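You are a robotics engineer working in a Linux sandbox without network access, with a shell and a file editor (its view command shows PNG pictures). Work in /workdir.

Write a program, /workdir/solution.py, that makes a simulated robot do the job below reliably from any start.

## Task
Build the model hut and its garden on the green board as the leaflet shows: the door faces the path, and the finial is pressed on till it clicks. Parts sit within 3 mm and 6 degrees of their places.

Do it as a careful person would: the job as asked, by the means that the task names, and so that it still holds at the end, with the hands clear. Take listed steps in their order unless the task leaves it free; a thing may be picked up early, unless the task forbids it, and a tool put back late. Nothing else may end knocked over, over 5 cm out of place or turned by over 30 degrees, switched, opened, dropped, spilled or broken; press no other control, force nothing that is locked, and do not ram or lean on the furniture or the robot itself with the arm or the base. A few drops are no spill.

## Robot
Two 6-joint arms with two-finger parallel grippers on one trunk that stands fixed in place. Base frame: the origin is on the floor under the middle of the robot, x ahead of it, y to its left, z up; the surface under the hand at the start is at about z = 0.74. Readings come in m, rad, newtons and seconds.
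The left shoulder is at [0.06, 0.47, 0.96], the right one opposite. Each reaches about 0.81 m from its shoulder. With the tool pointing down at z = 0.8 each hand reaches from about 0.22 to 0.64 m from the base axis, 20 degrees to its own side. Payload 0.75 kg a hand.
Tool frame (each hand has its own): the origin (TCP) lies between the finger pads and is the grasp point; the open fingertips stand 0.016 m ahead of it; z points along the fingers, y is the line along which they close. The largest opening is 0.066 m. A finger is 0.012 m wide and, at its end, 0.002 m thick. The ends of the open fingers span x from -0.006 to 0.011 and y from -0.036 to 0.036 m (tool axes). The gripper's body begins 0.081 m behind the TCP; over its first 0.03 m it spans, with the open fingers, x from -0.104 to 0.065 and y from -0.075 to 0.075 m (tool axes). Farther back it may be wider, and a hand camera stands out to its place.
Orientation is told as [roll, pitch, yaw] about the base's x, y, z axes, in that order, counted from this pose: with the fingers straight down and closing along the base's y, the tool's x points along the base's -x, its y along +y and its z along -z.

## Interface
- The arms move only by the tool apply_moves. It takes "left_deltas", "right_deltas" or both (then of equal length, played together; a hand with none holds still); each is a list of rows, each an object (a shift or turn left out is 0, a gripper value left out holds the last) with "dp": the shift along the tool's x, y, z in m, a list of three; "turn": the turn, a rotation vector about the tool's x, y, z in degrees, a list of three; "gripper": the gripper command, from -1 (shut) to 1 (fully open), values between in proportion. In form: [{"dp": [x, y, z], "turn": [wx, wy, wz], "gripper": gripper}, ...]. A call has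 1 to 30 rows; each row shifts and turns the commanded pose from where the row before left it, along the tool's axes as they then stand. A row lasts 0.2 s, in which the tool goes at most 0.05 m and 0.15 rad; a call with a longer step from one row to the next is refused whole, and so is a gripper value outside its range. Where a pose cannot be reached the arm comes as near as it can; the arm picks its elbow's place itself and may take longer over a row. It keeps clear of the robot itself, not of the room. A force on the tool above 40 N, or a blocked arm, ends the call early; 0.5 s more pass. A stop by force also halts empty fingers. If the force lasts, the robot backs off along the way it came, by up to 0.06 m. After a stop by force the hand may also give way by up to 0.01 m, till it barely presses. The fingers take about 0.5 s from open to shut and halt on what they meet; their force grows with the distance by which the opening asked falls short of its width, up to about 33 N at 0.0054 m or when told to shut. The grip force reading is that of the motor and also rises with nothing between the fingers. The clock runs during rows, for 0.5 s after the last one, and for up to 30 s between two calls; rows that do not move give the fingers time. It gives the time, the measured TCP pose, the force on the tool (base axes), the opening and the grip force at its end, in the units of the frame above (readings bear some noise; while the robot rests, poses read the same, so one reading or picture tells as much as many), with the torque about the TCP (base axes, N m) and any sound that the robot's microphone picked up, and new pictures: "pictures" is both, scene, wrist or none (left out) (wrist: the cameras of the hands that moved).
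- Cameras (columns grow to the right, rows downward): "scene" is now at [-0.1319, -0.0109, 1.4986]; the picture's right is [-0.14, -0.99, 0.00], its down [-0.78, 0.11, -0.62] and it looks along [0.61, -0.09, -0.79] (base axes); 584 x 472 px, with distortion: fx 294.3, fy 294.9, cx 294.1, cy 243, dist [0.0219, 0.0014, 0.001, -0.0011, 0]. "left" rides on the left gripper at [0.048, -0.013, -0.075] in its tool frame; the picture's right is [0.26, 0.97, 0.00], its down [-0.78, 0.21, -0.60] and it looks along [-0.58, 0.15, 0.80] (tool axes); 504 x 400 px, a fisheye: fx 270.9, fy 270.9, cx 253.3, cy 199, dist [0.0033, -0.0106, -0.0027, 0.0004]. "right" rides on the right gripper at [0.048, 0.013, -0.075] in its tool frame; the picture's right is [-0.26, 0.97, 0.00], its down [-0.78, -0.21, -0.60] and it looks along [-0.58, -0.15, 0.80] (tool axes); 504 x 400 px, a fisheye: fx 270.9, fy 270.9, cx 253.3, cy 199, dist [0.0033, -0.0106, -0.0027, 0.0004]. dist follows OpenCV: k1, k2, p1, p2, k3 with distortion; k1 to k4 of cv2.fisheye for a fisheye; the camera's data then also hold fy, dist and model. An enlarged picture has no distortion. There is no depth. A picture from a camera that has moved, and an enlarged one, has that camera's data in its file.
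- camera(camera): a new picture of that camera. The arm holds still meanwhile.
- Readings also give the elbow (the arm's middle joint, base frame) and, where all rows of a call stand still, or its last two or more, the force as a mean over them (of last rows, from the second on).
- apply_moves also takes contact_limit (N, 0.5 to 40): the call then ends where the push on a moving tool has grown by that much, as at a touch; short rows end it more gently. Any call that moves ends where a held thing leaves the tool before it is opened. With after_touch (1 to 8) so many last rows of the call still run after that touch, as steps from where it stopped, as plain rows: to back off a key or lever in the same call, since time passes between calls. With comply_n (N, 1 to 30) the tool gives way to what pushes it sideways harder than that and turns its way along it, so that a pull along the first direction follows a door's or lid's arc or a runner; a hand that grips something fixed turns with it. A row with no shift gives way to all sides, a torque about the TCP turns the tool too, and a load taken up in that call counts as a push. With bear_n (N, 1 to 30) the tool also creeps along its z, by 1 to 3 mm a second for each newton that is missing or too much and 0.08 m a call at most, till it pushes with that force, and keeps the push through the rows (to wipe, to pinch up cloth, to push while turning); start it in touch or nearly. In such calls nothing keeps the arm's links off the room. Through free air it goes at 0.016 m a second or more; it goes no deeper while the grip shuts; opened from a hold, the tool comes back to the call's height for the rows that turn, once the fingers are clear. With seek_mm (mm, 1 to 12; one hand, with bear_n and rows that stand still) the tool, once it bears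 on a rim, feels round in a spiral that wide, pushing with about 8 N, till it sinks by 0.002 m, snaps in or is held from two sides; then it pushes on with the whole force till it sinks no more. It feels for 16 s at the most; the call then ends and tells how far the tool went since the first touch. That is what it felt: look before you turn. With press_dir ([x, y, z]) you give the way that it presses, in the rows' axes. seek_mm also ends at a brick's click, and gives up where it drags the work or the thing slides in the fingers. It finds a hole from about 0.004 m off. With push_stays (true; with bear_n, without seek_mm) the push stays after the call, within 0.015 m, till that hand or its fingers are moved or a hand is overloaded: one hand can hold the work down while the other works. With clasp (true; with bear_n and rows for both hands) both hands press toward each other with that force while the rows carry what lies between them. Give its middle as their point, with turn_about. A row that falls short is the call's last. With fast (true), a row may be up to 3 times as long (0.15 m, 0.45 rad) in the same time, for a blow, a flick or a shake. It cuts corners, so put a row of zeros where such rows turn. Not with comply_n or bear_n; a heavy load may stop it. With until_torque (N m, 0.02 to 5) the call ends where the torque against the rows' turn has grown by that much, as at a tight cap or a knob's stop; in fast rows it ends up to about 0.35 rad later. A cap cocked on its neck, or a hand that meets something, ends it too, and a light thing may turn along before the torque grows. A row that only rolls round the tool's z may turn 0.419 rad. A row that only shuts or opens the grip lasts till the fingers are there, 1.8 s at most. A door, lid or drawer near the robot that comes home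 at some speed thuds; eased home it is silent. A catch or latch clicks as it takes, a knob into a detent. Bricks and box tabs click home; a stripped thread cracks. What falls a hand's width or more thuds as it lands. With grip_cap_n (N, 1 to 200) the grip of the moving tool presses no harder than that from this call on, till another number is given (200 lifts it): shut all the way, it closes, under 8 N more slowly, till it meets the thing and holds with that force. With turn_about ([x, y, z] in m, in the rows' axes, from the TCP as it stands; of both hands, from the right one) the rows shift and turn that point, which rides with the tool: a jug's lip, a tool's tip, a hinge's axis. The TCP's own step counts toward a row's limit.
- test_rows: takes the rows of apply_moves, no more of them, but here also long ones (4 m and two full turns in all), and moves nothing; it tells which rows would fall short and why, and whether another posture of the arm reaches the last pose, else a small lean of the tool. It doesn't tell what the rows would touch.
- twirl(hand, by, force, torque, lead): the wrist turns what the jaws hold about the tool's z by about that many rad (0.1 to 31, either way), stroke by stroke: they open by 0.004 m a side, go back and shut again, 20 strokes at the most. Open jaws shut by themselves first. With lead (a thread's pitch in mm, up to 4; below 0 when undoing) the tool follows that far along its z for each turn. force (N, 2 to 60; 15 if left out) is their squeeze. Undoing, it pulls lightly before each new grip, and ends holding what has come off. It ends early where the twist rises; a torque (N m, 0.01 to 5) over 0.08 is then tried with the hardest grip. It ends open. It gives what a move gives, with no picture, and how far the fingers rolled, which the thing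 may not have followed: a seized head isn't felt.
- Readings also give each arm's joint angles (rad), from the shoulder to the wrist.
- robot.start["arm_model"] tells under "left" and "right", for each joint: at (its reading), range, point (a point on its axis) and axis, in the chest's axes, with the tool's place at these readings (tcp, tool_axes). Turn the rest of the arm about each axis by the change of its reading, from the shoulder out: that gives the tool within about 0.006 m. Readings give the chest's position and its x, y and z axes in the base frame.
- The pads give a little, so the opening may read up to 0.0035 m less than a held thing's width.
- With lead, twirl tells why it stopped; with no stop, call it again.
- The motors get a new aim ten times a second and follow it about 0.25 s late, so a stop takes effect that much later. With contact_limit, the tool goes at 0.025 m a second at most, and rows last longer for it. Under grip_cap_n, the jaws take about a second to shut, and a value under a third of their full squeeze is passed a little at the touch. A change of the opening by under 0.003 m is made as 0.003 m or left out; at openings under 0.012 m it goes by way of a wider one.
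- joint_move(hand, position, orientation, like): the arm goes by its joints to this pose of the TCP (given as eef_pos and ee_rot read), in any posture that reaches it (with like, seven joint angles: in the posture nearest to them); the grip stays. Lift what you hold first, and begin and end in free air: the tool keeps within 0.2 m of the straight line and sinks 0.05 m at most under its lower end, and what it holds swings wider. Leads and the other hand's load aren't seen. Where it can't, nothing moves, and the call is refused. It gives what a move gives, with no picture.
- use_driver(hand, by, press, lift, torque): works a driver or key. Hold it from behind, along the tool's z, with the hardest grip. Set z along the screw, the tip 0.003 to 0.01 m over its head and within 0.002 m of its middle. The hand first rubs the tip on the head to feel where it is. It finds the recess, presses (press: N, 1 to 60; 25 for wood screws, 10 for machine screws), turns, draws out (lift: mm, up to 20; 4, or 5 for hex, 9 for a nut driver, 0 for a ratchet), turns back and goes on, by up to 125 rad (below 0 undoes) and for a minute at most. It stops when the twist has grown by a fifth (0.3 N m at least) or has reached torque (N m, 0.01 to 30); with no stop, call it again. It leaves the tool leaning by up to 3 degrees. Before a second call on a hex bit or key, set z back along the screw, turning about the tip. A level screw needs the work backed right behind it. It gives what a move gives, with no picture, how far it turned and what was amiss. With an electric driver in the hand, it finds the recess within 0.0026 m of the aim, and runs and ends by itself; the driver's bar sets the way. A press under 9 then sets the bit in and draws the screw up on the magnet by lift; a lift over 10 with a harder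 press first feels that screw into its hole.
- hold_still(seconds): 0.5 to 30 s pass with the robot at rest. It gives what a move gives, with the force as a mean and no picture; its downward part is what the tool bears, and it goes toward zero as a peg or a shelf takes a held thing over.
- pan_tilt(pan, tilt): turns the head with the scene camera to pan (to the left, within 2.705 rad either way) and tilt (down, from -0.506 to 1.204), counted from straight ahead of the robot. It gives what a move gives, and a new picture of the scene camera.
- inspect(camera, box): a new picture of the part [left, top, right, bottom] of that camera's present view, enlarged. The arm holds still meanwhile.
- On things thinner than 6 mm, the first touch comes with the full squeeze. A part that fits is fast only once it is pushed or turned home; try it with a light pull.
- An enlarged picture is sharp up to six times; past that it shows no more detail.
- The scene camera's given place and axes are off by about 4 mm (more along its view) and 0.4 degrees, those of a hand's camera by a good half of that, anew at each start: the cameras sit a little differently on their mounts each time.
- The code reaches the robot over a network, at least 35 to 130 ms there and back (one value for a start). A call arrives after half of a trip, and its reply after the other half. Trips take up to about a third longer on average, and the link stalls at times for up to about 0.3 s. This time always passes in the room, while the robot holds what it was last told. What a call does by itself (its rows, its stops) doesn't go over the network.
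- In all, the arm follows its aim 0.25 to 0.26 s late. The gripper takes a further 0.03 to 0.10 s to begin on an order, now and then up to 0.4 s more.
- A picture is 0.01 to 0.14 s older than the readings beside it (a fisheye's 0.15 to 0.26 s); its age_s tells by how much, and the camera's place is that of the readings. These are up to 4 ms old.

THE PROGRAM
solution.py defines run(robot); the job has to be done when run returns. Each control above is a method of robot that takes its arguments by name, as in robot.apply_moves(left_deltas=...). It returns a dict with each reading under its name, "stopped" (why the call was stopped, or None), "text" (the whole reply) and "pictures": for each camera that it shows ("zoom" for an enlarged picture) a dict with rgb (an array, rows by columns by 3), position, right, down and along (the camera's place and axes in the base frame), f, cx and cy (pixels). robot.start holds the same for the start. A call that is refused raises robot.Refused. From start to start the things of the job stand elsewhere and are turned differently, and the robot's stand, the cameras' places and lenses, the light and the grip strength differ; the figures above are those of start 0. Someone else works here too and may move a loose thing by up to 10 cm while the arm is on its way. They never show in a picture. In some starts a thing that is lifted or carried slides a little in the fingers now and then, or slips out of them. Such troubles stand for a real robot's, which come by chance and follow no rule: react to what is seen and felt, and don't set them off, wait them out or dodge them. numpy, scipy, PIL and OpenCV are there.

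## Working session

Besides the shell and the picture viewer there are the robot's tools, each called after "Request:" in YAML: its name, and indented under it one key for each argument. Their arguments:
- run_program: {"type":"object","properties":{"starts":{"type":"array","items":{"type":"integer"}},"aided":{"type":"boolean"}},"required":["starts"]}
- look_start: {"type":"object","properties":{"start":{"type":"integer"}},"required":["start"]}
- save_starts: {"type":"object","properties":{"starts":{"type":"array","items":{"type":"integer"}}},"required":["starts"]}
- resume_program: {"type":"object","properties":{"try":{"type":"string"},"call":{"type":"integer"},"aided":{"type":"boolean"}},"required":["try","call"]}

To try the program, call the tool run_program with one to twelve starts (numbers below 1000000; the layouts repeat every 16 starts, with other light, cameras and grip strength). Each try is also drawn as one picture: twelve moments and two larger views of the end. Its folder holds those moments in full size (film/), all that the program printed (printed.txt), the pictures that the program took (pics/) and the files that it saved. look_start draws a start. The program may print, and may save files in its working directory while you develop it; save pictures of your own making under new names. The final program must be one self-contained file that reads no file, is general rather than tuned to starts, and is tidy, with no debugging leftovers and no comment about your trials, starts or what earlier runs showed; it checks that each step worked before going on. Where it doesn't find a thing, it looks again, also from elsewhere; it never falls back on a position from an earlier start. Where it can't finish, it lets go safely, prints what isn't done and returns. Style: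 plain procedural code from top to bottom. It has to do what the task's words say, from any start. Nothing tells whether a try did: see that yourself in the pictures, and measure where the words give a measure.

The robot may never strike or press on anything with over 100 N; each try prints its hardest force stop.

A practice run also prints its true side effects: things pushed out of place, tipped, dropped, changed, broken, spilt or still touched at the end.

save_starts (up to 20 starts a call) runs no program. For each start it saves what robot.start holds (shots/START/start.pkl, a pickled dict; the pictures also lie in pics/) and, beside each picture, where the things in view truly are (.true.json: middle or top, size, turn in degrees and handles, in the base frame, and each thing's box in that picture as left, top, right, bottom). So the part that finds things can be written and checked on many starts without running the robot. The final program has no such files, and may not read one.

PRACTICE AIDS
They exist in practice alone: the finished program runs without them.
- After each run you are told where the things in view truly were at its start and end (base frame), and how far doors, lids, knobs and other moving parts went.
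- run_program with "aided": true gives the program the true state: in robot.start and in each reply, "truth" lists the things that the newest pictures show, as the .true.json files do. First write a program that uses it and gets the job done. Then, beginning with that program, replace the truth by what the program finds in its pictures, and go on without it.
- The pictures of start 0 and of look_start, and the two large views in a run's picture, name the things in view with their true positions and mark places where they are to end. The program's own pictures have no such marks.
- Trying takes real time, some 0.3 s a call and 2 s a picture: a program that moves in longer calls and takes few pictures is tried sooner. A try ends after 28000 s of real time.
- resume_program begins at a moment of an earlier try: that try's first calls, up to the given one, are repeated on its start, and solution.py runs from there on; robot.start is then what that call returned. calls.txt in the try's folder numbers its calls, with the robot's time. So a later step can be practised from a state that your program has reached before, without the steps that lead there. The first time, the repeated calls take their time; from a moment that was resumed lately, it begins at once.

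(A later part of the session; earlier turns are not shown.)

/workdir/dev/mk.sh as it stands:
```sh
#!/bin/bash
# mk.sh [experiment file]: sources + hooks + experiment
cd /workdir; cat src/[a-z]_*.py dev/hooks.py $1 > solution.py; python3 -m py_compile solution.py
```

View /workdir/runs/038_start2007/film.png

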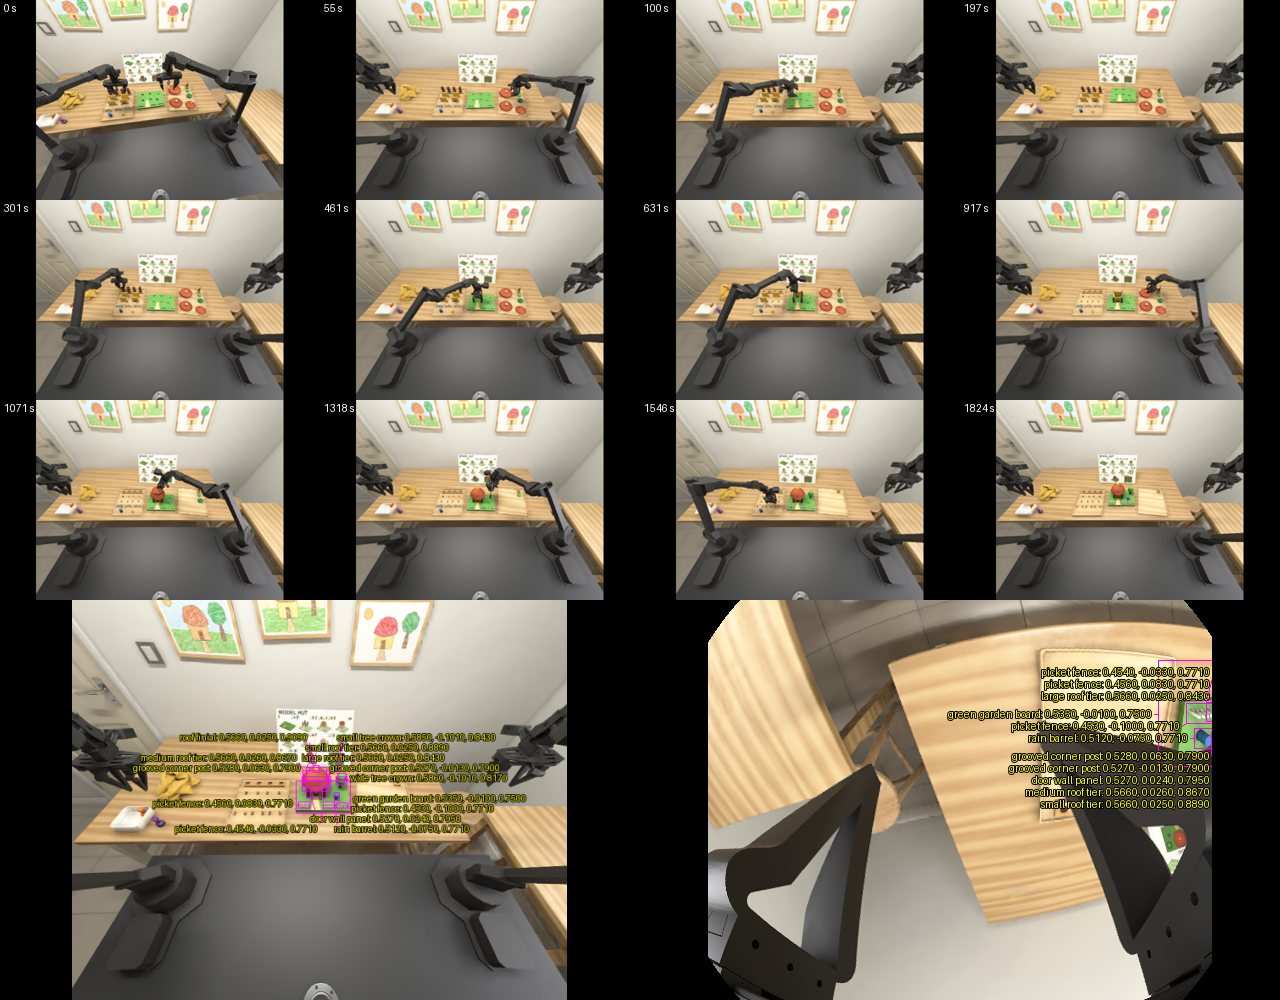

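```bash
cd /workdir; cat dev/a11.py; for r in 029 030 031; do python3 dev/a11.py $r; done; grep -l "held thing left" runs/0*/log.txt | tr '\n' ' '; grep -h "held thing left" runs/0*/log.txt | cut -c1-200
```

```text
import sys,glob,re,numpy as np
for d in sorted(sum([glob.glob('/workdir/runs/'+a+'*') for a in sys.argv[1:]],[])):
    held=None; out=[]; phase=''; last=None
    for l in open(d+'/log.txt'):
        w=l.split(); t=' '.join(w[3:])
        if t.startswith('> grasp'): name=re.match(r'> grasp \w+ (.*) tilt',t).group(1); held=None
        elif t.startswith('< grasp True'): held=name; phase='L'
        elif t.startswith('> place'): phase='T'
        elif t.startswith('> sink'): phase='S'
        elif t.startswith('< place') or t.startswith('< centre'): held=None
        elif 'left the tool' in t and held: out.append('OUT(%s,%s,%s)'%(held,phase,w[1]))
        elif t.startswith('< lift False'): out.append('LIFTFAIL(%s)'%held)
        elif t.startswith('fit') and held and 'True' in t and held!='board':
            m=re.search(held+r' (\S+)/\d+ \[(.*?)\]\[(.*?)\]',t)
            if m:
                s,r=np.array(m.group(2).split(),float),np.array(m.group(3).split(),float)
                if np.linalg.norm(s)>3 or np.linalg.norm(r[:2])>2.5:
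                    txt='%s%s:%.0fmm,%.0f°'%(held[:2],phase,np.linalg.norm(s),np.linalg.norm(r[:2]))
                    if last==w[1]: out[-1]=txt
                    else: out.append(txt)
                    last=w[1]
    print(d.split('/')[-1],' '.join(out))
029_start78 
029_start80 wiS:6mm,4° fiS:1mm,3°
029_start81 smS:1mm,5°
029_start82 poT:4mm,1° poL:4mm,4° OUT(medium roof,L,c584) LIFTFAIL(medium roof)
029_start83 wiS:4mm,2° fiT:1mm,3° fiS:2mm,7°
029_start84 
029_start85 fiS:1mm,3° smS:1mm,3°
029_start86 plS:4mm,0°
029_start87 
029_start88 doT:8mm,3° doS:7mm,5° wiT:7mm,1° wiT:2mm,4° wiT:1mm,3° wiS:1mm,4° wiS:1mm,4° wiS:1mm,4° wiS:1mm,5° smT:1mm,3°
029_start89 fiL:1mm,3° wiS:1mm,3°
029_start90 smS:3mm,5° feS:3mm,0°
030_start1096 doS:7mm,4° wiS:1mm,5° wiS:2mm,5° wiS:2mm,5° wiS:2mm,6°
030_start1097 wiL:6mm,2° fiT:1mm,3° fiT:1mm,3° fiS:2mm,4°
030_start1098 smS:1mm,3°
030_start1099 poS:4mm,0° doT:11mm,8° doS:10mm,8° doS:10mm,8° doS:4mm,4° doS:2mm,3° plS:4mm,0° plS:4mm,1°
030_start1100 laS:2mm,3° laS:3mm,3° trS:3mm,4°
030_start1101 
030_start1102 OUT(small roof,T,c625) wiT:3mm,3°
030_start111 doS:3mm,2° wiT:1mm,4° smT:1mm,6°
030_start91 poS:4mm,1° plT:4mm,0° wiT:3mm,1° feT:3mm,1°
030_start92 wiS:4mm,2° OUT(large roof,T,c523)
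030_start93 wiT:3mm,4°
030_start94 wiS:4mm,2° wiT:6mm,1°
031_start2000 wiL:4mm,0° wiS:6mm,5° wiS:9mm,7° fiS:3mm,6°
031_start2001 doS:4mm,4° meT:7mm,0° wiT:1mm,3° smS:1mm,6°
031_start2002 wiS:3mm,1° fiS:1mm,4°
031_start2003 wiS:3mm,3°
031_start2004 
031_start2005 smL:2mm,5° smS:1mm,3° smS:1mm,5°
031_start2006 doS:3mm,1°
031_start2007 
031_start2008 poS:3mm,2° doS:10mm,7° doS:4mm,3° wiS:2mm,5° wiS:2mm,5° wiS:2mm,6° smS:5mm,5° feT:1mm,3°
031_start2009 fiS:1mm,4° smL:1mm,3° smT:1mm,3°
031_start2010 feL:9mm,12° feT:3mm,5°
031_start2015 OUT(medium roof,L,c630) LIFTFAIL(medium roof)
runs/019_start2/log.txt runs/020_start2/log.txt runs/021_start32/log.txt runs/021_start33/log.txt runs/021_start37/log.txt runs/021_start38/log.txt runs/021_start43/log.txt runs/021_start44/log.txt runs/021_start45/log.txt runs/022_start48/log.txt runs/022_start49/log.txt runs/022_start52/log.txt runs/022_start53/log.txt runs/022_start57/log.txt runs/022_start59/log.txt runs/022_start60/log.txt runs/022_start61/log.txt runs/024_start71/log.txt runs/024_start72/log.txt runs/024_start74/log.txt runs/024_start79/log.txt runs/026_start64/log.txt runs/026_start65/log.txt runs/026_start66/log.txt runs/026_start67/log.txt runs/026_start68/log.txt runs/026_start69/log.txt runs/026_start70/log.txt runs/026_start73/log.txt runs/026_start75/log.txt runs/026_start76/log.txt runs/026_start77/log.txt runs/026_start95/log.txt runs/029_start78/log.txt runs/029_start80/log.txt runs/029_start81/log.txt runs/029_start82/log.txt runs/029_start83/log.txt runs/029_start84/log.txt runs/029_start85/log.txt runs/029_start87/log.txt runs/029_start89/log.txt runs/029_start90/log.txt runs/030_start1096/log.txt runs/030_start1097/log.txt runs/030_start1098/log.txt runs/030_start1099/log.txt runs/030_start1100/log.txt runs/030_start1101/log.txt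 runs/030_start1102/log.txt runs/030_start111/log.txt runs/030_start91/log.txt runs/030_start92/log.txt runs/030_start93/log.txt runs/030_start94/log.txt runs/031_start2000/log.txt runs/031_start2001/log.txt runs/031_start2002/log.txt runs/031_start2003/log.txt runs/031_start2004/log.txt runs/031_start2005/log.txt runs/031_start2006/log.txt runs/031_start2009/log.txt runs/031_start2010/log.txt runs/031_start2015/log.txt 5 c43 t1169 REPLY stopped in row 3 (left hand): the held thing left the tool; the commanded pose is now the measured one ['stops so far: 1, the hardest at 40 N', 'stopped in row 3 (left hand): the hel
5 c45 t1172 REPLY stopped in row 6 (left hand): the held thing left the tool; the commanded pose is now the measured one ['stopped in row 6 (left hand): the held thing left the tool; the commanded pos
123 c835 t1169 REPLY stopped in row 5 (left hand): the held thing left the tool; the commanded pose is now the measured one ['stopped in row 5 (left hand): the held thing left the tool; the commanded 
125 c862 t1211 REPLY stopped in row 5 (left hand): the held thing left the tool; the commanded pose is now the measured one ['heard: snap', 'stopped in row 5 (left hand): the held thing left the tool;
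107 c705 t1041 REPLY stopped in row 4 (left hand): the held thing left the tool; the commanded pose is now the measured one ['stopped in row 4 (left hand): the held thing left the tool; the commanded 
107 c738 t1070 REPLY stopped in row 5 (left hand): the held thing left the tool; the commanded pose is now the measured one ['stopped in row 5 (left hand): the held thing left the tool; the commanded 
117 c973 t1403 REPLY stopped in row 6 (left hand): the held thing left the tool; the commanded pose is now the measured one ['stopped in row 6 (left hand): the held thing left the tool; the commanded 
78 c503 t763 REPLY stopped in row 6 (right hand): the held thing left the tool; the commanded pose is now the measured one ['stopped in row 6 (right hand): the held thing left the tool; the commanded 
125 c859 t1262 REPLY stopped in row 5 (left hand): the held thing left the tool; the commanded pose is now the measured one ['stopped in row 5 (left hand): the held thing left the tool; the commanded 
122 c842 t1203 REPLY stopped in row 4 (right hand): the held thing left the tool; the commanded pose is now the measured one ['stopped in row 4 (right hand): the held thing left the tool; the commande
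141 c798 t1201 REPLY stopped in row 6 (right hand): the held thing left the tool; the commanded pose is now the measured one ['stopped in row 6 (right hand): the held thing left the tool; the commande
135 c681 t1052 REPLY stopped in row 5 (left hand): the held thing left the tool; the commanded pose is now the measured one ['stopped in row 5 (left hand): the held thing left the tool; the commanded 
128 c698 t985 REPLY stopped in row 5 (left hand): the held thing left the tool; the commanded pose is now the measured one ['stopped in row 5 (left hand): the held thing left the tool; the commanded p
126 c688 t988 REPLY stopped in row 6 (left hand): the held thing left the tool; the commanded pose is now the measured one ['stopped in row 6 (left hand): the held thing left the tool; the commanded p
137 c759 t1106 REPLY stopped in row 5 (right hand): the held thing left the tool; the commanded pose is now the measured one ['stopped in row 5 (right hand): the held thing left the tool; the commande
126 c706 t1031 REPLY stopped in row 6 (left hand): the held thing left the tool; the commanded pose is now the measured one ['stopped in row 6 (left hand): the held thing left the tool; the commanded 
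148 c775 t1127 REPLY stopped in row 8 (left hand): the held thing left the tool; the commanded pose is now the measured one ['stopped in row 8 (left hand): the held thing left the tool; the commanded 
108 c623 t951 REPLY stopped in row 5 (right hand): the held thing left the tool; the commanded pose is now the measured one ['stopped in row 5 (right hand): the held thing left the tool; the commanded
150 c834 t1247 REPLY stopped in row 5 (right hand): the held thing left the tool; the commanded pose is now the measured one ['stopped in row 5 (right hand): the held thing left the tool; the commande
121 c722 t1072 REPLY stopped in row 3 (left hand): the held thing left the tool; the commanded pose is now the measured one ['stopped in row 3 (left hand): the held thing left the tool; the commanded 
133 c702 t1107 REPLY stopped in row 3 (left hand): the held thing left the tool; the commanded pose is now the measured one ['stopped in row 3 (left hand): the held thing left the tool; the commanded 
125 c721 t1076 REPLY stopped in row 3 (left hand): the held thing left the tool; the commanded pose is now the measured one ['stopped in row 3 (left hand): the held thing left the tool; the commanded 
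153 c1167 t1824 REPLY stopped in row 7 (left hand): the held thing left the tool; the commanded pose is now the measured one ['stopped in row 7 (left hand): the held thing left the tool; the commanded
177 c1328 t2091 REPLY stopped in row 4 (right hand): the held thing left the tool; the commanded pose is now the measured one ['stopped in row 4 (right hand): the held thing left the tool; the command
150 c856 t1227 REPLY stopped in row 5 (right hand): the held thing left the tool; the commanded pose is now the measured one ['stopped in row 5 (right hand): the held thing left the tool; the commande
145 c740 t1045 REPLY stopped in row 4 (left hand): the held thing left the tool; the commanded pose is now the measured one ['stopped in row 4 (left hand): the held thing left the tool; the commanded 
130 c714 t1026 REPLY stopped in row 3 (left hand): the held thing left the tool; the commanded pose is now the measured one ['stopped in row 3 (left hand): the held thing left the tool; the commanded 
135 c705 t978 REPLY stopped in row 3 (right hand): the held thing left the tool; the commanded pose is now the measured one ['stopped in row 3 (right hand): the held thing left the tool; the commanded
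131 c730 t1010 REPLY stopped in row 6 (left hand): the held thing left the tool; the commanded pose is now the measured one ['stopped in row 6 (left hand): the held thing left the tool; the commanded 
147 c725 t1039 REPLY stopped in row 4 (left hand): the held thing left the tool; the commanded pose is now the measured one ['stopped in row 4 (left hand): the held thing left the tool; the commanded 
148 c818 t1143 REPLY stopped in row 4 (left hand): the held thing left the tool; the commanded pose is now the measured one ['stopped in row 4 (left hand): the held thing left the tool; the commanded 
142 c829 t1230 REPLY stopped in row 6 (right hand): the held thing left the tool; the commanded pose is now the measured one ['stopped in row 6 (right hand): the held thing left the tool; the commande
136 c730 t1057 REPLY stopped in row 4 (left hand): the held thing left the tool; the commanded pose is now the measured one ['stopped in row 4 (left hand): the held thing left the tool; the commanded 
148 c795 t1145 REPLY stopped in row 3 (left hand): the held thing left the tool; the commanded pose is now the measured one ['stopped in row 3 (left hand): the held thing left the tool; the commanded 
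129 c731 t1038 REPLY stopped in row 4 (right hand): the held thing left the tool; the commanded pose is now the measured one ['stopped in row 4 (right hand): the held thing left the tool; the commande
151 c860 t1232 REPLY stopped in row 3 (right hand): the held thing left the tool; the commanded pose is now the measured one ['stopped in row 3 (right hand): the held thing left the tool; the commande
145 c812 t1287 REPLY stopped in row 3 (left hand): the held thing left the tool; the commanded pose is now the measured one ['stopped in row 3 (left hand): the held thing left the tool; the commanded 
128 c715 t998 REPLY stopped in row 3 (left hand): the held thing left the tool; the commanded pose is now the measured one ['stopped in row 3 (left hand): the held thing left the tool; the commanded p
149 c812 t1152 REPLY stopped in row 4 (right hand): the held thing left the tool; the commanded pose is now the measured one ['stopped in row 4 (right hand): the held thing left the tool; the commande
136 c723 t1096 REPLY stopped in row 3 (left hand): the held thing left the tool; the commanded pose is now the measured one ['stopped in row 3 (left hand): the held thing left the tool; the commanded 
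102 c584 t876 REPLY stopped in row 6 (right hand): the held thing left the tool; the commanded pose is now the measured one ['stopped in row 6 (right hand): the held thing left the tool; the commanded
131 c752 t1132 REPLY stopped in row 5 (left hand): the held thing left the tool; the commanded pose is now the measured one ['heard: snap', 'stopped in row 5 (left hand): the held thing left the tool;
130 c725 t1039 REPLY stopped in row 4 (left hand): the held thing left the tool; the commanded pose is now the measured one ['stopped in row 4 (left hand): the held thing left the tool; the commanded 
133 c723 t1003 REPLY stopped in row 3 (left hand): the held thing left the tool; the commanded pose is now the measured one ['stopped in row 3 (left hand): the held thing left the tool; the commanded 
134 c735 t1050 REPLY stopped in row 3 (left hand): the held thing left the tool; the commanded pose is now the measured one ['stopped in row 3 (left hand): the held thing left the tool; the commanded 
131 c756 t1108 REPLY stopped in row 4 (left hand): the held thing left the tool; the commanded pose is now the measured one ['stopped in row 4 (left hand): the held thing left the tool; the commanded 
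142 c815 t1182 REPLY stopped in row 6 (right hand): the held thing left the tool; the commanded pose is now the measured one ['stopped in row 6 (right hand): the held thing left the tool; the commande
134 c769 t1114 REPLY stopped in row 3 (left hand): the held thing left the tool; the commanded pose is now the measured one ['stopped in row 3 (left hand): the held thing left the tool; the commanded 
135 c725 t1060 REPLY stopped in row 3 (left hand): the held thing left the tool; the commanded pose is now the measured one ['stopped in row 3 (left hand): the held thing left the tool; the commanded 
150 c821 t1177 REPLY stopped in row 3 (right hand): the held thing left the tool; the commanded pose is now the measured one ['stopped in row 3 (right hand): the held thing left the tool; the commande
146 c764 t1164 REPLY stopped in row 3 (left hand): the held thing left the tool; the commanded pose is now the measured one ['stopped in row 3 (left hand): the held thing left the tool; the commanded 
146 c719 t1037 REPLY stopped in row 3 (left hand): the held thing left the tool; the commanded pose is now the measured one ['stopped in row 3 (left hand): the held thing left the tool; the commanded 
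144 c826 t1138 REPLY stopped in row 3 (left hand): the held thing left the tool; the commanded pose is now the measured one ['stopped in row 3 (left hand): the held thing left the tool; the commanded 
146 c826 t1243 REPLY stopped in row 4 (right hand): the held thing left the tool; the commanded pose is now the measured one ['stopped in row 4 (right hand): the held thing left the tool; the commande
112 c625 t865 REPLY stopped in row 4 (right hand): the held thing left the tool; the commanded pose is now the measured one ['stopped in row 4 (right hand): the held thing left the tool; the commanded
140 c758 t1058 REPLY stopped in row 3 (left hand): the held thing left the tool; the commanded pose is now the measured one ['stopped in row 3 (left hand): the held thing left the tool; the commanded 
149 c813 t1322 REPLY stopped in row 3 (left hand): the held thing left the tool; the commanded pose is now the measured one ['stopped in row 3 (left hand): the held thing left the tool; the commanded 
135 c738 t1033 REPLY stopped in row 4 (left hand): the held thing left the tool; the commanded pose is now the measured one ['stopped in row 4 (left hand): the held thing left the tool; the commanded 
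98 c523 t740 REPLY stopped in row 11 (right hand): the held thing left the tool; the commanded pose is now the measured one ['stopped in row 11 (right hand): the held thing left the tool; the commande
152 c778 t1095 REPLY stopped in row 4 (left hand): the held thing left the tool; the commanded pose is now the measured one ['stopped in row 4 (left hand): the held thing left the tool; the commanded 
137 c817 t1156 REPLY stopped in row 3 (right hand): the held thing left the tool; the commanded pose is now the measured one ['stopped in row 3 (right hand): the held thing left the tool; the commande
134 c725 t1015 REPLY stopped in row 5 (left hand): the held thing left the tool; the commanded pose is now the measured one ['stopped in row 5 (left hand): the held thing left the tool; the commanded 
183 c865 t1247 REPLY stopped in row 3 (right hand): the held thing left the tool; the commanded pose is now the measured one ['stopped in row 3 (right hand): the held thing left the tool; the commande
132 c751 t1082 REPLY stopped in row 3 (left hand): the held thing left the tool; the commanded pose is now the measured one ['stopped in row 3 (left hand): the held thing left the tool; the commanded 
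133 c738 t1030 REPLY stopped in row 3 (left hand): the held thing left the tool; the commanded pose is now the measured one ['stopped in row 3 (left hand): the held thing left the tool; the commanded 
154 c724 t1033 REPLY stopped in row 3 (right hand): the held thing left the tool; the commanded pose is now the measured one ['stopped in row 3 (right hand): the held thing left the tool; the commande
136 c737 t1025 REPLY stopped in row 4 (left hand): the held thing left the tool; the commanded pose is now the measured one ['stopped in row 4 (left hand): the held thing left the tool; the commanded 
141 c707 t1044 REPLY stopped in row 4 (left hand): the held thing left the tool; the commanded pose is now the measured one ['stopped in row 4 (left hand): the held thing left the tool; the commanded 
143 c808 t1112 REPLY stopped in row 4 (left hand): the held thing left the tool; the commanded pose is now the measured one ['stopped in row 4 (left hand): the held thing left the tool; the commanded 
140 c814 t1137 REPLY stopped in row 3 (right hand): the held thing left the tool; the commanded pose is now the measured one ['stopped in row 3 (right hand): the held thing left the tool; the commande
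129 c736 t1049 REPLY stopped in row 3 (left hand): the held thing left the tool; the commanded pose is now the measured one ['stopped in row 3 (left hand): the held thing left the tool; the commanded 
113 c630 t1005 REPLY stopped in row 8 (left hand): the held thing left the tool; the commanded pose is now the measured one ['stopped in row 8 (left hand): the held thing left the tool; the commanded 
146 c799 t1260 REPLY stopped in row 4 (left hand): the held thing left the tool; the commanded pose is now the measured one ['heard: snap', 'stopped in row 4 (left hand): the held thing left the tool;
```

```bash
cd /workdir; cat src/[a-z]_*.py > /tmp/final.py; python3 dev/lint.py /tmp/final.py; dev/mk.sh; tail -3 solution.py | cut -c1-100
```

```text
unused ['run']
lines 2224 longest 120
    try: _run(Spy(robot))
    except Exception: print(traceback.format_exc()[-700:])
    log('END',*['%s%s'%(x['name'][:2],fmt(np.array(miss_of(x,x['part']))/(MM,MM,DEG))) for x in DBG.
```

Request:
run_program:
  starts: [2016,2023,2024,2025,2026,2027,2028,2029,2030,2031,2017,2018]

```text
start 2016: the program ran to its end; ended at 1960 s after 1399 calls; force stops 0; side effects: none; picture: runs/039_start2016/film.png
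truly, at the start (base frame, m): green garden board middle [0.44, -0.047, 0.75], turned -86.0 degrees; grooved corner post middle [0.52, 0.345, 0.784], turned -90.0 degrees; grooved corner post middle [0.52, 0.285, 0.784], turned -90.0 degrees; grooved corner post middle [0.52, 0.225, 0.784], turned -90.0 degrees; grooved corner post middle [0.52, 0.165, 0.784], turned -90.0 degrees; plain wall panel middle [0.455, 0.2, 0.779], turned -90.0 degrees; window wall panel middle [0.39, 0.31, 0.779], turned -90.0 degrees; window wall panel middle [0.455, 0.31, 0.779], turned -90.0 degrees; door wall panel middle [0.39, 0.2, 0.779], turned -90.0 degrees; large roof tier middle [0.476, -0.301, 0.765], turned -83.0 degrees; medium roof tier middle [0.312, -0.317, 0.761], turned -83.0 degrees; small roof tier middle [0.296, -0.456, 0.763], turned -83.0 degrees; tree trunk middle [0.538, -0.434, 0.791], turned -83.0 degrees; wide tree crown middle [0.406, -0.452, 0.756], turned -83.0 degrees; small tree crown middle [0.482, -0.441, 0.758], turned -83.0 degrees; rain barrel middle [0.27, 0.31, 0.765], turned -90.0 degrees
truly, at the end (base frame, m): green garden board middle [0.44, -0.047, 0.75], turned -86.0 degrees; grooved corner post middle [0.427, 0.025, 0.79], turned -87.0 degrees; grooved corner post middle [0.503, 0.029, 0.79], turned 4.0 degrees; grooved corner post middle [0.432, -0.051, 0.79], turned -86.0 degrees; grooved corner post middle [0.508, -0.046, 0.79], turned -176.0 degrees; window wall panel middle [0.469, -0.048, 0.795], turned 3.0 degrees; door wall panel middle [0.43, -0.013, 0.795], turned -86.0 degrees; large roof tier middle [0.468, -0.011, 0.843], turned 169.0 degrees; medium roof tier middle [0.468, -0.011, 0.867], turned 169.0 degrees; small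 roof tier middle [0.468, -0.011, 0.889], turned -131.0 degrees; tree trunk middle [0.497, -0.134, 0.797], turned -86.0 degrees; wide tree crown middle [0.497, -0.133, 0.817], turned -71.0 degrees; small tree crown middle [0.497, -0.134, 0.843], turned 109.0 degrees; rain barrel middle [0.422, -0.115, 0.771], turned 92.0 degrees; picket fence middle [0.354, 0.039, 0.771], turned 94.0 degrees; picket fence middle [0.362, -0.077, 0.771], turned -87.0 degrees
The hut and its garden are built.

start 2023: the program ran to its end; ended at 1699 s after 1195 calls; force stops 0; side effects: none; picture: runs/039_start2023/film.png
truly, at the start (base frame, m): green garden board middle [0.507, 0.002, 0.75], turned -89.0 degrees; grooved corner post middle [0.62, 0.395, 0.784], turned -90.0 degrees; grooved corner post middle [0.62, 0.335, 0.784], turned -90.0 degrees; grooved corner post middle [0.62, 0.275, 0.784], turned -90.0 degrees; grooved corner post middle [0.62, 0.215, 0.784], turned -90.0 degrees; plain wall panel middle [0.555, 0.25, 0.779], turned -90.0 degrees; window wall panel middle [0.49, 0.36, 0.779], turned -90.0 degrees; window wall panel middle [0.555, 0.36, 0.779], turned -90.0 degrees; door wall panel middle [0.49, 0.25, 0.779], turned -90.0 degrees; large roof tier middle [0.596, -0.268, 0.765], turned -97.0 degrees; medium roof tier middle [0.433, -0.244, 0.761], turned -97.0 degrees; small roof tier middle [0.385, -0.375, 0.763], turned -97.0 degrees; tree trunk middle [0.625, -0.412, 0.791], turned -97.0 degrees; wide tree crown middle [0.493, -0.398, 0.756], turned -97.0 degrees; small tree crown middle [0.569, -0.405, 0.758], turned -97.0 degrees; rain barrel middle [0.37, 0.36, 0.765], turned -90.0 degrees
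truly, at the end (base frame, m): green garden board middle [0.484, 0.012, 0.75], turned -85.0 degrees; grooved corner post middle [0.47, 0.084, 0.79], turned -84.0 degrees; grooved corner post middle [0.545, 0.091, 0.79], turned -84.0 degrees; grooved corner post middle [0.477, 0.008, 0.79], turned -175.0 degrees; window wall panel middle [0.515, 0.012, 0.795], turned 5.0 degrees; door wall panel middle [0.474, 0.046, 0.795], turned -84.0 degrees; large roof tier middle [0.511, 0.051, 0.843], turned -130.0 degrees; medium roof tier middle [0.511, 0.051, 0.867], turned -175.0 degrees; small roof tier middle [0.511, 0.051, 0.889], turned 171.0 degrees; wide tree crown middle [0.545, -0.072, 0.817], turned -175.0 degrees; small tree crown middle [0.545, -0.073, 0.843], turned 155.0 degrees; rain barrel middle [0.469, -0.056, 0.771], turned -40.0 degrees; picket fence middle [0.396, 0.096, 0.771], turned -85.0 degrees; picket fence middle [0.407, -0.02, 0.771], turned 95.0 degrees; picket fence middle [0.414, -0.088, 0.771], turned -85.0 degrees; roof finial middle [0.511, 0.051, 0.909], turned -114.0 degrees
The hut and its garden are built.

start 2024: the program ran to its end; ended at 2157 s after 1413 calls; force stops 0; side effects: none; picture: runs/039_start2024/film.png
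truly, at the start (base frame, m): green garden board middle [0.446, 0.058, 0.75], turned -2.0 degrees; grooved corner post middle [0.573, 0.445, 0.784], turned -91.0 degrees; grooved corner post middle [0.573, 0.385, 0.784], turned -91.0 degrees; grooved corner post middle [0.572, 0.325, 0.784], turned -91.0 degrees; grooved corner post middle [0.571, 0.265, 0.784], turned -91.0 degrees; plain wall panel middle [0.506, 0.301, 0.779], turned -91.0 degrees; window wall panel middle [0.443, 0.412, 0.779], turned -91.0 degrees; window wall panel middle [0.508, 0.411, 0.779], turned -91.0 degrees; door wall panel middle [0.441, 0.302, 0.779], turned -91.0 degrees; large roof tier middle [0.555, -0.201, 0.765], turned -101.0 degrees; medium roof tier middle [0.394, -0.163, 0.761], turned -101.0 degrees; small roof tier middle [0.335, -0.29, 0.763], turned -101.0 degrees; tree trunk middle [0.571, -0.347, 0.791], turned -101.0 degrees; wide tree crown middle [0.441, -0.321, 0.756], turned -101.0 degrees; small tree crown middle [0.516, -0.336, 0.758], turned -101.0 degrees; rain barrel middle [0.323, 0.414, 0.765], turned -91.0 degrees
truly, at the end (base frame, m): green garden board middle [0.417, 0.061, 0.75], turned 1.0 degrees; grooved corner post middle [0.344, 0.051, 0.79], turned -179.0 degrees; grooved corner post middle [0.343, 0.127, 0.79], turned -179.0 degrees; grooved corner post middle [0.42, 0.052, 0.79], turned -89.0 degrees; window wall panel middle [0.343, 0.088, 0.795], turned -89.0 degrees; door wall panel middle [0.383, 0.052, 0.795], turned 2.0 degrees; large roof tier middle [0.382, 0.09, 0.843], turned -150.0 degrees; medium roof tier middle [0.382, 0.09, 0.867], turned 166.0 degrees; small roof tier middle [0.382, 0.09, 0.889], turned -134.0 degrees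; tree trunk middle [0.506, 0.114, 0.797], turned 89.0 degrees; wide tree crown middle [0.507, 0.114, 0.817], turned 47.0 degrees; small tree crown middle [0.506, 0.113, 0.843], turned 76.0 degrees; rain barrel middle [0.483, 0.039, 0.771], turned 30.0 degrees; picket fence middle [0.326, -0.021, 0.771], turned 1.0 degrees; picket fence middle [0.444, -0.019, 0.771], turned -179.0 degrees; picket fence middle [0.511, -0.018, 0.771], turned 1.0 degrees
The hut and its garden are built.

start 2025: the program ran to its end; ended at 1817 s after 1331 calls; force stops 0; side effects: none; picture: runs/039_start2025/film.png
truly, at the start (base frame, m): green garden board middle [0.423, -0.109, 0.75], turned -15.0 degrees; grooved corner post middle [0.52, 0.295, 0.784], turned -90.0 degrees; grooved corner post middle [0.52, 0.235, 0.784], turned -90.0 degrees; grooved corner post middle [0.52, 0.175, 0.784], turned -90.0 degrees; grooved corner post middle [0.52, 0.115, 0.784], turned -90.0 degrees; plain wall panel middle [0.455, 0.15, 0.779], turned -90.0 degrees; window wall panel middle [0.39, 0.26, 0.779], turned -90.0 degrees; window wall panel middle [0.455, 0.26, 0.779], turned -90.0 degrees; door wall panel middle [0.39, 0.15, 0.779], turned -90.0 degrees; large roof tier middle [0.479, -0.353, 0.765], turned -80.0 degrees; medium roof tier middle [0.316, -0.377, 0.761], turned -80.0 degrees; small roof tier middle [0.307, -0.516, 0.763], turned -80.0 degrees; tree trunk middle [0.548, -0.482, 0.791], turned -80.0 degrees; wide tree crown middle [0.417, -0.507, 0.756], turned -80.0 degrees; small tree crown middle [0.492, -0.492, 0.758], turned -80.0 degrees; rain barrel middle [0.27, 0.26, 0.765], turned -90.0 degrees
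truly, at the end (base frame, m): green garden board middle [0.423, -0.109, 0.75], turned -15.0 degrees; grooved corner post middle [0.351, -0.098, 0.79], turned -15.0 degrees; grooved corner post middle [0.371, -0.024, 0.79], turned -15.0 degrees; grooved corner post middle [0.424, -0.117, 0.79], turned -105.0 degrees; window wall panel middle [0.361, -0.062, 0.795], turned -105.0 degrees; door wall panel middle [0.387, -0.108, 0.795], turned -14.0 degrees; large roof tier middle [0.398, -0.071, 0.843], turned -92.0 degrees; medium roof tier middle [0.398, -0.071, 0.867], turned -30.0 degrees; small roof tier middle [0.398, -0.071, 0.889], turned 135.0 degrees; wide tree crown middle [0.524, -0.082, 0.817], turned -90.0 degrees; small tree crown middle [0.524, -0.082, 0.843], turned 0.0 degrees; rain barrel middle [0.481, -0.147, 0.771], turned -163.0 degrees; picket fence middle [0.314, -0.162, 0.771], turned -15.0 degrees; picket fence middle [0.426, -0.193, 0.771], turned 165.0 degrees; picket fence middle [0.491, -0.21, 0.771], turned -15.0 degrees; roof finial middle [0.398, -0.071, 0.909], turned -150.0 degrees
The hut and its garden are built.

start 2026: the program ran to its end; ended at 2234 s after 1505 calls; force stops 0; side effects: none; picture: runs/039_start2026/film.png
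truly, at the start (base frame, m): green garden board middle [0.484, 0.0, 0.75], turned 26.0 degrees; grooved corner post middle [0.57, 0.395, 0.784], turned -90.0 degrees; grooved corner post middle [0.57, 0.335, 0.784], turned -90.0 degrees; grooved corner post middle [0.57, 0.275, 0.784], turned -90.0 degrees; grooved corner post middle [0.57, 0.215, 0.784], turned -90.0 degrees; plain wall panel middle [0.505, 0.25, 0.779], turned -90.0 degrees; window wall panel middle [0.44, 0.36, 0.779], turned -90.0 degrees; window wall panel middle [0.505, 0.36, 0.779], turned -90.0 degrees; door wall panel middle [0.44, 0.25, 0.779], turned -90.0 degrees; large roof tier middle [0.533, -0.247, 0.765], turned -87.0 degrees; medium roof tier middle [0.368, -0.25, 0.761], turned -87.0 degrees; small roof tier middle [0.341, -0.387, 0.763], turned -87.0 degrees; tree trunk middle [0.584, -0.385, 0.791], turned -87.0 degrees; wide tree crown middle [0.452, -0.392, 0.756], turned -87.0 degrees; small tree crown middle [0.527, -0.388, 0.758], turned -87.0 degrees; rain barrel middle [0.32, 0.36, 0.765], turned -90.0 degrees
truly, at the end (base frame, m): green garden board middle [0.42, 0.004, 0.75], turned 8.0 degrees; grooved corner post middle [0.349, -0.015, 0.79], turned -82.0 degrees; grooved corner post middle [0.338, 0.061, 0.79], turned -83.0 degrees; grooved corner post middle [0.424, -0.004, 0.79], turned 8.0 degrees; window wall panel middle [0.343, 0.023, 0.795], turned -82.0 degrees; door wall panel middle [0.387, -0.009, 0.795], turned 9.0 degrees; large roof tier middle [0.381, 0.029, 0.843], turned -157.0 degrees; medium roof tier middle [0.38, 0.028, 0.867], turned -157.0 degrees; small roof tier middle [0.381, 0.028, 0.889], turned 158.0 degrees; tree trunk middle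 [0.501, 0.067, 0.797], turned 158.0 degrees; wide tree crown middle [0.502, 0.067, 0.817], turned 128.0 degrees; small tree crown middle [0.501, 0.068, 0.843], turned -82.0 degrees; rain barrel middle [0.488, -0.009, 0.771], turned -81.0 degrees; picket fence middle [0.34, -0.088, 0.771], turned 8.0 degrees; picket fence middle [0.455, -0.072, 0.771], turned 8.0 degrees; picket fence middle [0.522, -0.063, 0.771], turned 8.0 degrees
The hut and its garden are built.

start 2027: the program ran to its end; ended at 1510 s after 1081 calls; force stops 0; side effects: none; picture: runs/039_start2027/film.png
truly, at the start (base frame, m): green garden board middle [0.412, 0.04, 0.75], turned 161.0 degrees; grooved corner post middle [0.52, 0.445, 0.784], turned -90.0 degrees; grooved corner post middle [0.52, 0.385, 0.784], turned -90.0 degrees; grooved corner post middle [0.52, 0.325, 0.784], turned -90.0 degrees; grooved corner post middle [0.52, 0.265, 0.784], turned -90.0 degrees; plain wall panel middle [0.455, 0.3, 0.779], turned -90.0 degrees; window wall panel middle [0.39, 0.41, 0.779], turned -90.0 degrees; window wall panel middle [0.455, 0.41, 0.779], turned -90.0 degrees; door wall panel middle [0.39, 0.3, 0.779], turned -90.0 degrees; large roof tier middle [0.49, -0.212, 0.765], turned -86.0 degrees; medium roof tier middle [0.325, -0.22, 0.761], turned -86.0 degrees; small roof tier middle [0.303, -0.358, 0.763], turned -86.0 degrees; tree trunk middle [0.546, -0.348, 0.791], turned -86.0 degrees; wide tree crown middle [0.413, -0.36, 0.756], turned -86.0 degrees; small tree crown middle [0.489, -0.353, 0.758], turned -86.0 degrees; rain barrel middle [0.27, 0.41, 0.765], turned -90.0 degrees
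truly, at the end (base frame, m): green garden board middle [0.412, 0.04, 0.75], turned 161.0 degrees; grooved corner post middle [0.46, -0.048, 0.79], turned -18.0 degrees; grooved corner post middle [0.412, 0.048, 0.79], turned 72.0 degrees; grooved corner post middle [0.387, -0.023, 0.79], turned -19.0 degrees; plain wall panel middle [0.424, -0.036, 0.795], turned -19.0 degrees; window wall panel middle [0.4, 0.013, 0.795], turned -109.0 degrees; door wall panel middle [0.448, 0.036, 0.795], turned 162.0 degrees; large roof tier middle [0.436, 0.001, 0.843], turned -155.0 degrees; medium roof tier middle [0.435, 0.0, 0.867], turned 161.0 degrees; small roof tier middle [0.435, 0.0, 0.889], turned -154.0 degrees; tree trunk middle [0.31, 0.019, 0.797], turned 147.0 degrees; wide tree crown middle [0.31, 0.019, 0.817], turned -4.0 degrees; small tree crown middle [0.311, 0.019, 0.843], turned -95.0 degrees; rain barrel middle [0.357, 0.082, 0.771], turned -49.0 degrees; picket fence middle [0.524, 0.087, 0.771], turned -18.0 degrees; picket fence middle [0.415, 0.123, 0.771], turned -19.0 degrees
The hut and its garden are built.

start 2028: the program ran to its end; ended at 1663 s after 1237 calls; force stops 0; side effects: none; picture: runs/039_start2028/film.png
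truly, at the start (base frame, m): green garden board middle [0.511, 0.103, 0.75], turned -83.0 degrees; grooved corner post middle [0.57, 0.495, 0.784], turned -90.0 degrees; grooved corner post middle [0.57, 0.435, 0.784], turned -90.0 degrees; grooved corner post middle [0.57, 0.375, 0.784], turned -90.0 degrees; grooved corner post middle [0.57, 0.315, 0.784], turned -90.0 degrees; plain wall panel middle [0.505, 0.35, 0.779], turned -90.0 degrees; window wall panel middle [0.44, 0.46, 0.779], turned -90.0 degrees; window wall panel middle [0.505, 0.46, 0.779], turned -90.0 degrees; door wall panel middle [0.44, 0.35, 0.779], turned -90.0 degrees; large roof tier middle [0.528, -0.147, 0.765], turned -89.0 degrees; medium roof tier middle [0.363, -0.145, 0.761], turned -89.0 degrees; small roof tier middle [0.332, -0.282, 0.763], turned -89.0 degrees; tree trunk middle [0.576, -0.286, 0.791], turned -89.0 degrees; wide tree crown middle [0.443, -0.289, 0.756], turned -89.0 degrees; small tree crown middle [0.519, -0.287, 0.758], turned -89.0 degrees; rain barrel middle [0.32, 0.46, 0.765], turned -90.0 degrees
truly, at the end (base frame, m): green garden board middle [0.512, 0.103, 0.75], turned -83.0 degrees; grooved corner post middle [0.495, 0.174, 0.79], turned 97.0 degrees; grooved corner post middle [0.504, 0.098, 0.79], turned -83.0 degrees; grooved corner post middle [0.58, 0.108, 0.79], turned 7.0 degrees; window wall panel middle [0.541, 0.103, 0.795], turned 7.0 degrees; door wall panel middle [0.499, 0.136, 0.795], turned -83.0 degrees; large roof tier middle [0.537, 0.141, 0.843], turned 89.0 degrees; medium roof tier middle [0.536, 0.141, 0.867], turned -128.0 degrees; small roof tier middle [0.536, 0.141, 0.889], turned 113.0 degrees; tree trunk middle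 [0.574, 0.02, 0.797], turned -140.0 degrees; wide tree crown middle [0.574, 0.021, 0.817], turned -143.0 degrees; small tree crown middle [0.574, 0.02, 0.843], turned -127.0 degrees; rain barrel middle [0.498, 0.034, 0.771], turned 56.0 degrees; picket fence middle [0.421, 0.184, 0.771], turned -83.0 degrees; picket fence middle [0.436, 0.068, 0.771], turned 97.0 degrees; picket fence middle [0.444, 0.001, 0.771], turned -83.0 degrees
The hut and its garden are built.

start 2029: the program ran to its end; ended at 1826 s after 1325 calls; force stops 0; side effects: none; picture: runs/039_start2029/film.png
truly, at the start (base frame, m): green garden board middle [0.397, -0.088, 0.75], turned -91.0 degrees; grooved corner post middle [0.52, 0.295, 0.784], turned -90.0 degrees; grooved corner post middle [0.52, 0.235, 0.784], turned -90.0 degrees; grooved corner post middle [0.52, 0.175, 0.784], turned -90.0 degrees; grooved corner post middle [0.52, 0.115, 0.784], turned -90.0 degrees; plain wall panel middle [0.455, 0.15, 0.779], turned -90.0 degrees; window wall panel middle [0.39, 0.26, 0.779], turned -90.0 degrees; window wall panel middle [0.455, 0.26, 0.779], turned -90.0 degrees; door wall panel middle [0.39, 0.15, 0.779], turned -90.0 degrees; large roof tier middle [0.489, -0.349, 0.765], turned -94.0 degrees; medium roof tier middle [0.325, -0.333, 0.761], turned -94.0 degrees; small roof tier middle [0.283, -0.467, 0.763], turned -94.0 degrees; tree trunk middle [0.525, -0.492, 0.791], turned -94.0 degrees; wide tree crown middle [0.393, -0.484, 0.756], turned -94.0 degrees; small tree crown middle [0.468, -0.488, 0.758], turned -94.0 degrees; rain barrel middle [0.27, 0.26, 0.765], turned -90.0 degrees
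truly, at the end (base frame, m): green garden board middle [0.397, -0.088, 0.75], turned -91.0 degrees; grooved corner post middle [0.391, -0.016, 0.79], turned 89.0 degrees; grooved corner post middle [0.467, -0.017, 0.79], turned -92.0 degrees; grooved corner post middle [0.389, -0.092, 0.79], turned -91.0 degrees; grooved corner post middle [0.465, -0.093, 0.79], turned 179.0 degrees; window wall panel middle [0.427, -0.093, 0.795], turned -2.0 degrees; door wall panel middle [0.39, -0.053, 0.795], turned -91.0 degrees; large roof tier middle [0.427, -0.054, 0.843], turned -122.0 degrees; medium roof tier middle [0.427, -0.054, 0.867], turned -107.0 degrees; small roof tier middle [0.427, -0.054, 0.889], turned 119.0 degrees; tree trunk middle [0.447, -0.18, 0.797], turned -93.0 degrees; wide tree crown middle [0.447, -0.18, 0.817], turned 138.0 degrees; small tree crown middle [0.447, -0.18, 0.843], turned 104.0 degrees; rain barrel middle [0.373, -0.154, 0.771], turned 118.0 degrees; picket fence middle [0.319, 0.006, 0.771], turned 89.0 degrees; picket fence middle [0.317, -0.112, 0.771], turned 89.0 degrees
The hut and its garden are built.

start 2030: the program ran to its end; ended at 1525 s after 1116 calls; force stops 0; side effects: none; picture: runs/039_start2030/film.png
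truly, at the start (base frame, m): green garden board middle [0.377, 0.062, 0.75], turned -84.0 degrees; grooved corner post middle [0.52, 0.445, 0.784], turned -90.0 degrees; grooved corner post middle [0.52, 0.385, 0.784], turned -90.0 degrees; grooved corner post middle [0.52, 0.325, 0.784], turned -90.0 degrees; grooved corner post middle [0.52, 0.265, 0.784], turned -90.0 degrees; plain wall panel middle [0.455, 0.3, 0.779], turned -90.0 degrees; window wall panel middle [0.39, 0.41, 0.779], turned -90.0 degrees; window wall panel middle [0.455, 0.41, 0.779], turned -90.0 degrees; door wall panel middle [0.39, 0.3, 0.779], turned -90.0 degrees; large roof tier middle [0.479, -0.206, 0.765], turned -79.0 degrees; medium roof tier middle [0.316, -0.233, 0.761], turned -79.0 degrees; small roof tier middle [0.31, -0.373, 0.763], turned -79.0 degrees; tree trunk middle [0.55, -0.335, 0.791], turned -79.0 degrees; wide tree crown middle [0.42, -0.362, 0.756], turned -79.0 degrees; small tree crown middle [0.494, -0.346, 0.758], turned -79.0 degrees; rain barrel middle [0.27, 0.41, 0.765], turned -90.0 degrees
truly, at the end (base frame, m): green garden board middle [0.377, 0.062, 0.75], turned -84.0 degrees; grooved corner post middle [0.361, 0.134, 0.79], turned -174.0 degrees; grooved corner post middle [0.37, 0.058, 0.79], turned -84.0 degrees; grooved corner post middle [0.445, 0.066, 0.79], turned 96.0 degrees; window wall panel middle [0.408, 0.062, 0.795], turned 6.0 degrees; door wall panel middle [0.366, 0.095, 0.795], turned -83.0 degrees; large roof tier middle [0.403, 0.101, 0.843], turned -156.0 degrees; medium roof tier middle [0.404, 0.1, 0.867], turned 166.0 degrees; small roof tier middle [0.403, 0.101, 0.889], turned -126.0 degrees; tree trunk middle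 [0.439, -0.021, 0.797], turned -69.0 degrees; wide tree crown middle [0.438, -0.021, 0.817], turned -174.0 degrees; small tree crown middle [0.439, -0.022, 0.843], turned 111.0 degrees; rain barrel middle [0.363, -0.006, 0.771], turned 115.0 degrees; picket fence middle [0.287, 0.144, 0.771], turned 97.0 degrees; picket fence middle [0.301, 0.028, 0.771], turned 96.0 degrees; picket fence middle [0.308, -0.038, 0.771], turned 97.0 degrees
The hut and its garden are built.

start 2031: the program ran to its end; ended at 2115 s after 1425 calls; force stops 0; side effects: none; picture: runs/039_start2031/film.png
truly, at the start (base frame, m): green garden board middle [0.521, 0.098, 0.75], turned 11.0 degrees; grooved corner post middle [0.62, 0.495, 0.784], turned -90.0 degrees; grooved corner post middle [0.62, 0.435, 0.784], turned -90.0 degrees; grooved corner post middle [0.62, 0.375, 0.784], turned -90.0 degrees; grooved corner post middle [0.62, 0.315, 0.784], turned -90.0 degrees; plain wall panel middle [0.555, 0.35, 0.779], turned -90.0 degrees; window wall panel middle [0.49, 0.46, 0.779], turned -90.0 degrees; window wall panel middle [0.555, 0.46, 0.779], turned -90.0 degrees; door wall panel middle [0.49, 0.35, 0.779], turned -90.0 degrees; large roof tier middle [0.595, -0.156, 0.765], turned -93.0 degrees; medium roof tier middle [0.431, -0.141, 0.761], turned -93.0 degrees; small roof tier middle [0.39, -0.275, 0.763], turned -93.0 degrees; tree trunk middle [0.632, -0.298, 0.791], turned -93.0 degrees; wide tree crown middle [0.499, -0.292, 0.756], turned -93.0 degrees; small tree crown middle [0.575, -0.295, 0.758], turned -93.0 degrees; rain barrel middle [0.37, 0.46, 0.765], turned -90.0 degrees
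truly, at the end (base frame, m): green garden board middle [0.498, 0.093, 0.75], turned -13.0 degrees; grooved corner post middle [0.425, 0.101, 0.79], turned 77.0 degrees; grooved corner post middle [0.442, 0.176, 0.79], turned 77.0 degrees; grooved corner post middle [0.499, 0.084, 0.79], turned 77.0 degrees; window wall panel middle [0.433, 0.137, 0.795], turned -103.0 degrees; door wall panel middle [0.461, 0.093, 0.795], turned -13.0 degrees; large roof tier middle [0.47, 0.131, 0.843], turned -122.0 degrees; medium roof tier middle [0.47, 0.131, 0.867], turned -141.0 degrees; small roof tier middle [0.47, 0.131, 0.889], turned 177.0 degrees; tree trunk middle [0.597, 0.124, 0.797], turned 91.0 degrees; wide tree crown middle [0.597, 0.124, 0.817], turned -88.0 degrees; small tree crown middle [0.597, 0.124, 0.843], turned -102.0 degrees; rain barrel middle [0.557, 0.057, 0.771], turned 168.0 degrees; picket fence middle [0.39, 0.036, 0.771], turned 167.0 degrees; picket fence middle [0.504, 0.009, 0.771], turned 167.0 degrees; picket fence middle [0.569, -0.006, 0.771], turned -13.0 degrees
The hut and its garden are built.

start 2017: the program ran to its end; ended at 2190 s after 1506 calls; force stops 0; side effects: none; picture: runs/039_start2017/film.png
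truly, at the start (base frame, m): green garden board middle [0.452, 0.008, 0.75], turned -8.0 degrees; grooved corner post middle [0.52, 0.395, 0.784], turned -90.0 degrees; grooved corner post middle [0.52, 0.335, 0.784], turned -90.0 degrees; grooved corner post middle [0.52, 0.275, 0.784], turned -90.0 degrees; grooved corner post middle [0.52, 0.215, 0.784], turned -90.0 degrees; plain wall panel middle [0.455, 0.25, 0.779], turned -90.0 degrees; window wall panel middle [0.39, 0.36, 0.779], turned -90.0 degrees; window wall panel middle [0.455, 0.36, 0.779], turned -90.0 degrees; door wall panel middle [0.39, 0.25, 0.779], turned -90.0 degrees; large roof tier middle [0.485, -0.23, 0.765], turned -93.0 degrees; medium roof tier middle [0.32, -0.217, 0.761], turned -93.0 degrees; small roof tier middle [0.28, -0.351, 0.763], turned -93.0 degrees; tree trunk middle [0.523, -0.373, 0.791], turned -93.0 degrees; wide tree crown middle [0.39, -0.367, 0.756], turned -93.0 degrees; small tree crown middle [0.466, -0.37, 0.758], turned -93.0 degrees; rain barrel middle [0.27, 0.36, 0.765], turned -90.0 degrees
truly, at the end (base frame, m): green garden board middle [0.452, 0.008, 0.75], turned -8.0 degrees; grooved corner post middle [0.379, 0.01, 0.79], turned -98.0 degrees; grooved corner post middle [0.389, 0.086, 0.79], turned -98.0 degrees; grooved corner post middle [0.454, 0.0, 0.79], turned -8.0 degrees; window wall panel middle [0.384, 0.047, 0.795], turned -98.0 degrees; door wall panel middle [0.418, 0.004, 0.795], turned -8.0 degrees; large roof tier middle [0.421, 0.043, 0.843], turned 172.0 degrees; medium roof tier middle [0.422, 0.043, 0.867], turned 142.0 degrees; small roof tier middle [0.421, 0.043, 0.889], turned 158.0 degrees; tree trunk middle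 [0.548, 0.047, 0.797], turned -6.0 degrees; wide tree crown middle [0.549, 0.047, 0.817], turned -86.0 degrees; small tree crown middle [0.548, 0.048, 0.843], turned 22.0 degrees; rain barrel middle [0.515, -0.022, 0.771], turned -127.0 degrees; picket fence middle [0.35, -0.058, 0.771], turned -8.0 degrees; picket fence middle [0.466, -0.075, 0.771], turned 172.0 degrees; picket fence middle [0.533, -0.084, 0.771], turned -8.0 degrees
The hut and its garden are built.

start 2018: the program ran to its end; ended at 1510 s after 1107 calls; force stops 0; side effects: none; picture: runs/039_start2018/film.png
truly, at the start (base frame, m): green garden board middle [0.43, 0.054, 0.75], turned -85.0 degrees; grooved corner post middle [0.52, 0.445, 0.784], turned -90.0 degrees; grooved corner post middle [0.52, 0.385, 0.784], turned -90.0 degrees; grooved corner post middle [0.52, 0.325, 0.784], turned -90.0 degrees; grooved corner post middle [0.52, 0.265, 0.784], turned -90.0 degrees; plain wall panel middle [0.455, 0.3, 0.779], turned -90.0 degrees; window wall panel middle [0.39, 0.41, 0.779], turned -90.0 degrees; window wall panel middle [0.455, 0.41, 0.779], turned -90.0 degrees; door wall panel middle [0.39, 0.3, 0.779], turned -90.0 degrees; large roof tier middle [0.508, -0.203, 0.765], turned -94.0 degrees; medium roof tier middle [0.343, -0.188, 0.761], turned -94.0 degrees; small roof tier middle [0.302, -0.322, 0.763], turned -94.0 degrees; tree trunk middle [0.544, -0.346, 0.791], turned -94.0 degrees; wide tree crown middle [0.411, -0.339, 0.756], turned -94.0 degrees; small tree crown middle [0.487, -0.342, 0.758], turned -94.0 degrees; rain barrel middle [0.27, 0.41, 0.765], turned -90.0 degrees
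truly, at the end (base frame, m): green garden board middle [0.43, 0.054, 0.75], turned -85.0 degrees; grooved corner post middle [0.416, 0.126, 0.79], turned -176.0 degrees; grooved corner post middle [0.422, 0.05, 0.79], turned -85.0 degrees; grooved corner post middle [0.498, 0.056, 0.79], turned 95.0 degrees; window wall panel middle [0.461, 0.053, 0.795], turned 5.0 degrees; door wall panel middle [0.419, 0.088, 0.795], turned -85.0 degrees; large roof tier middle [0.457, 0.093, 0.843], turned -131.0 degrees; medium roof tier middle [0.457, 0.092, 0.867], turned 168.0 degrees; small roof tier middle [0.456, 0.092, 0.889], turned -175.0 degrees; tree trunk middle [0.489, -0.031, 0.797], turned -115.0 degrees; wide tree crown middle [0.49, -0.03, 0.817], turned -175.0 degrees; small tree crown middle [0.489, -0.03, 0.843], turned 140.0 degrees; rain barrel middle [0.413, -0.013, 0.771], turned 80.0 degrees; picket fence middle [0.342, 0.14, 0.771], turned 95.0 degrees; picket fence middle [0.352, 0.023, 0.771], turned 95.0 degrees; picket fence middle [0.357, -0.044, 0.771], turned -85.0 degrees
The hut and its garden are built.
```

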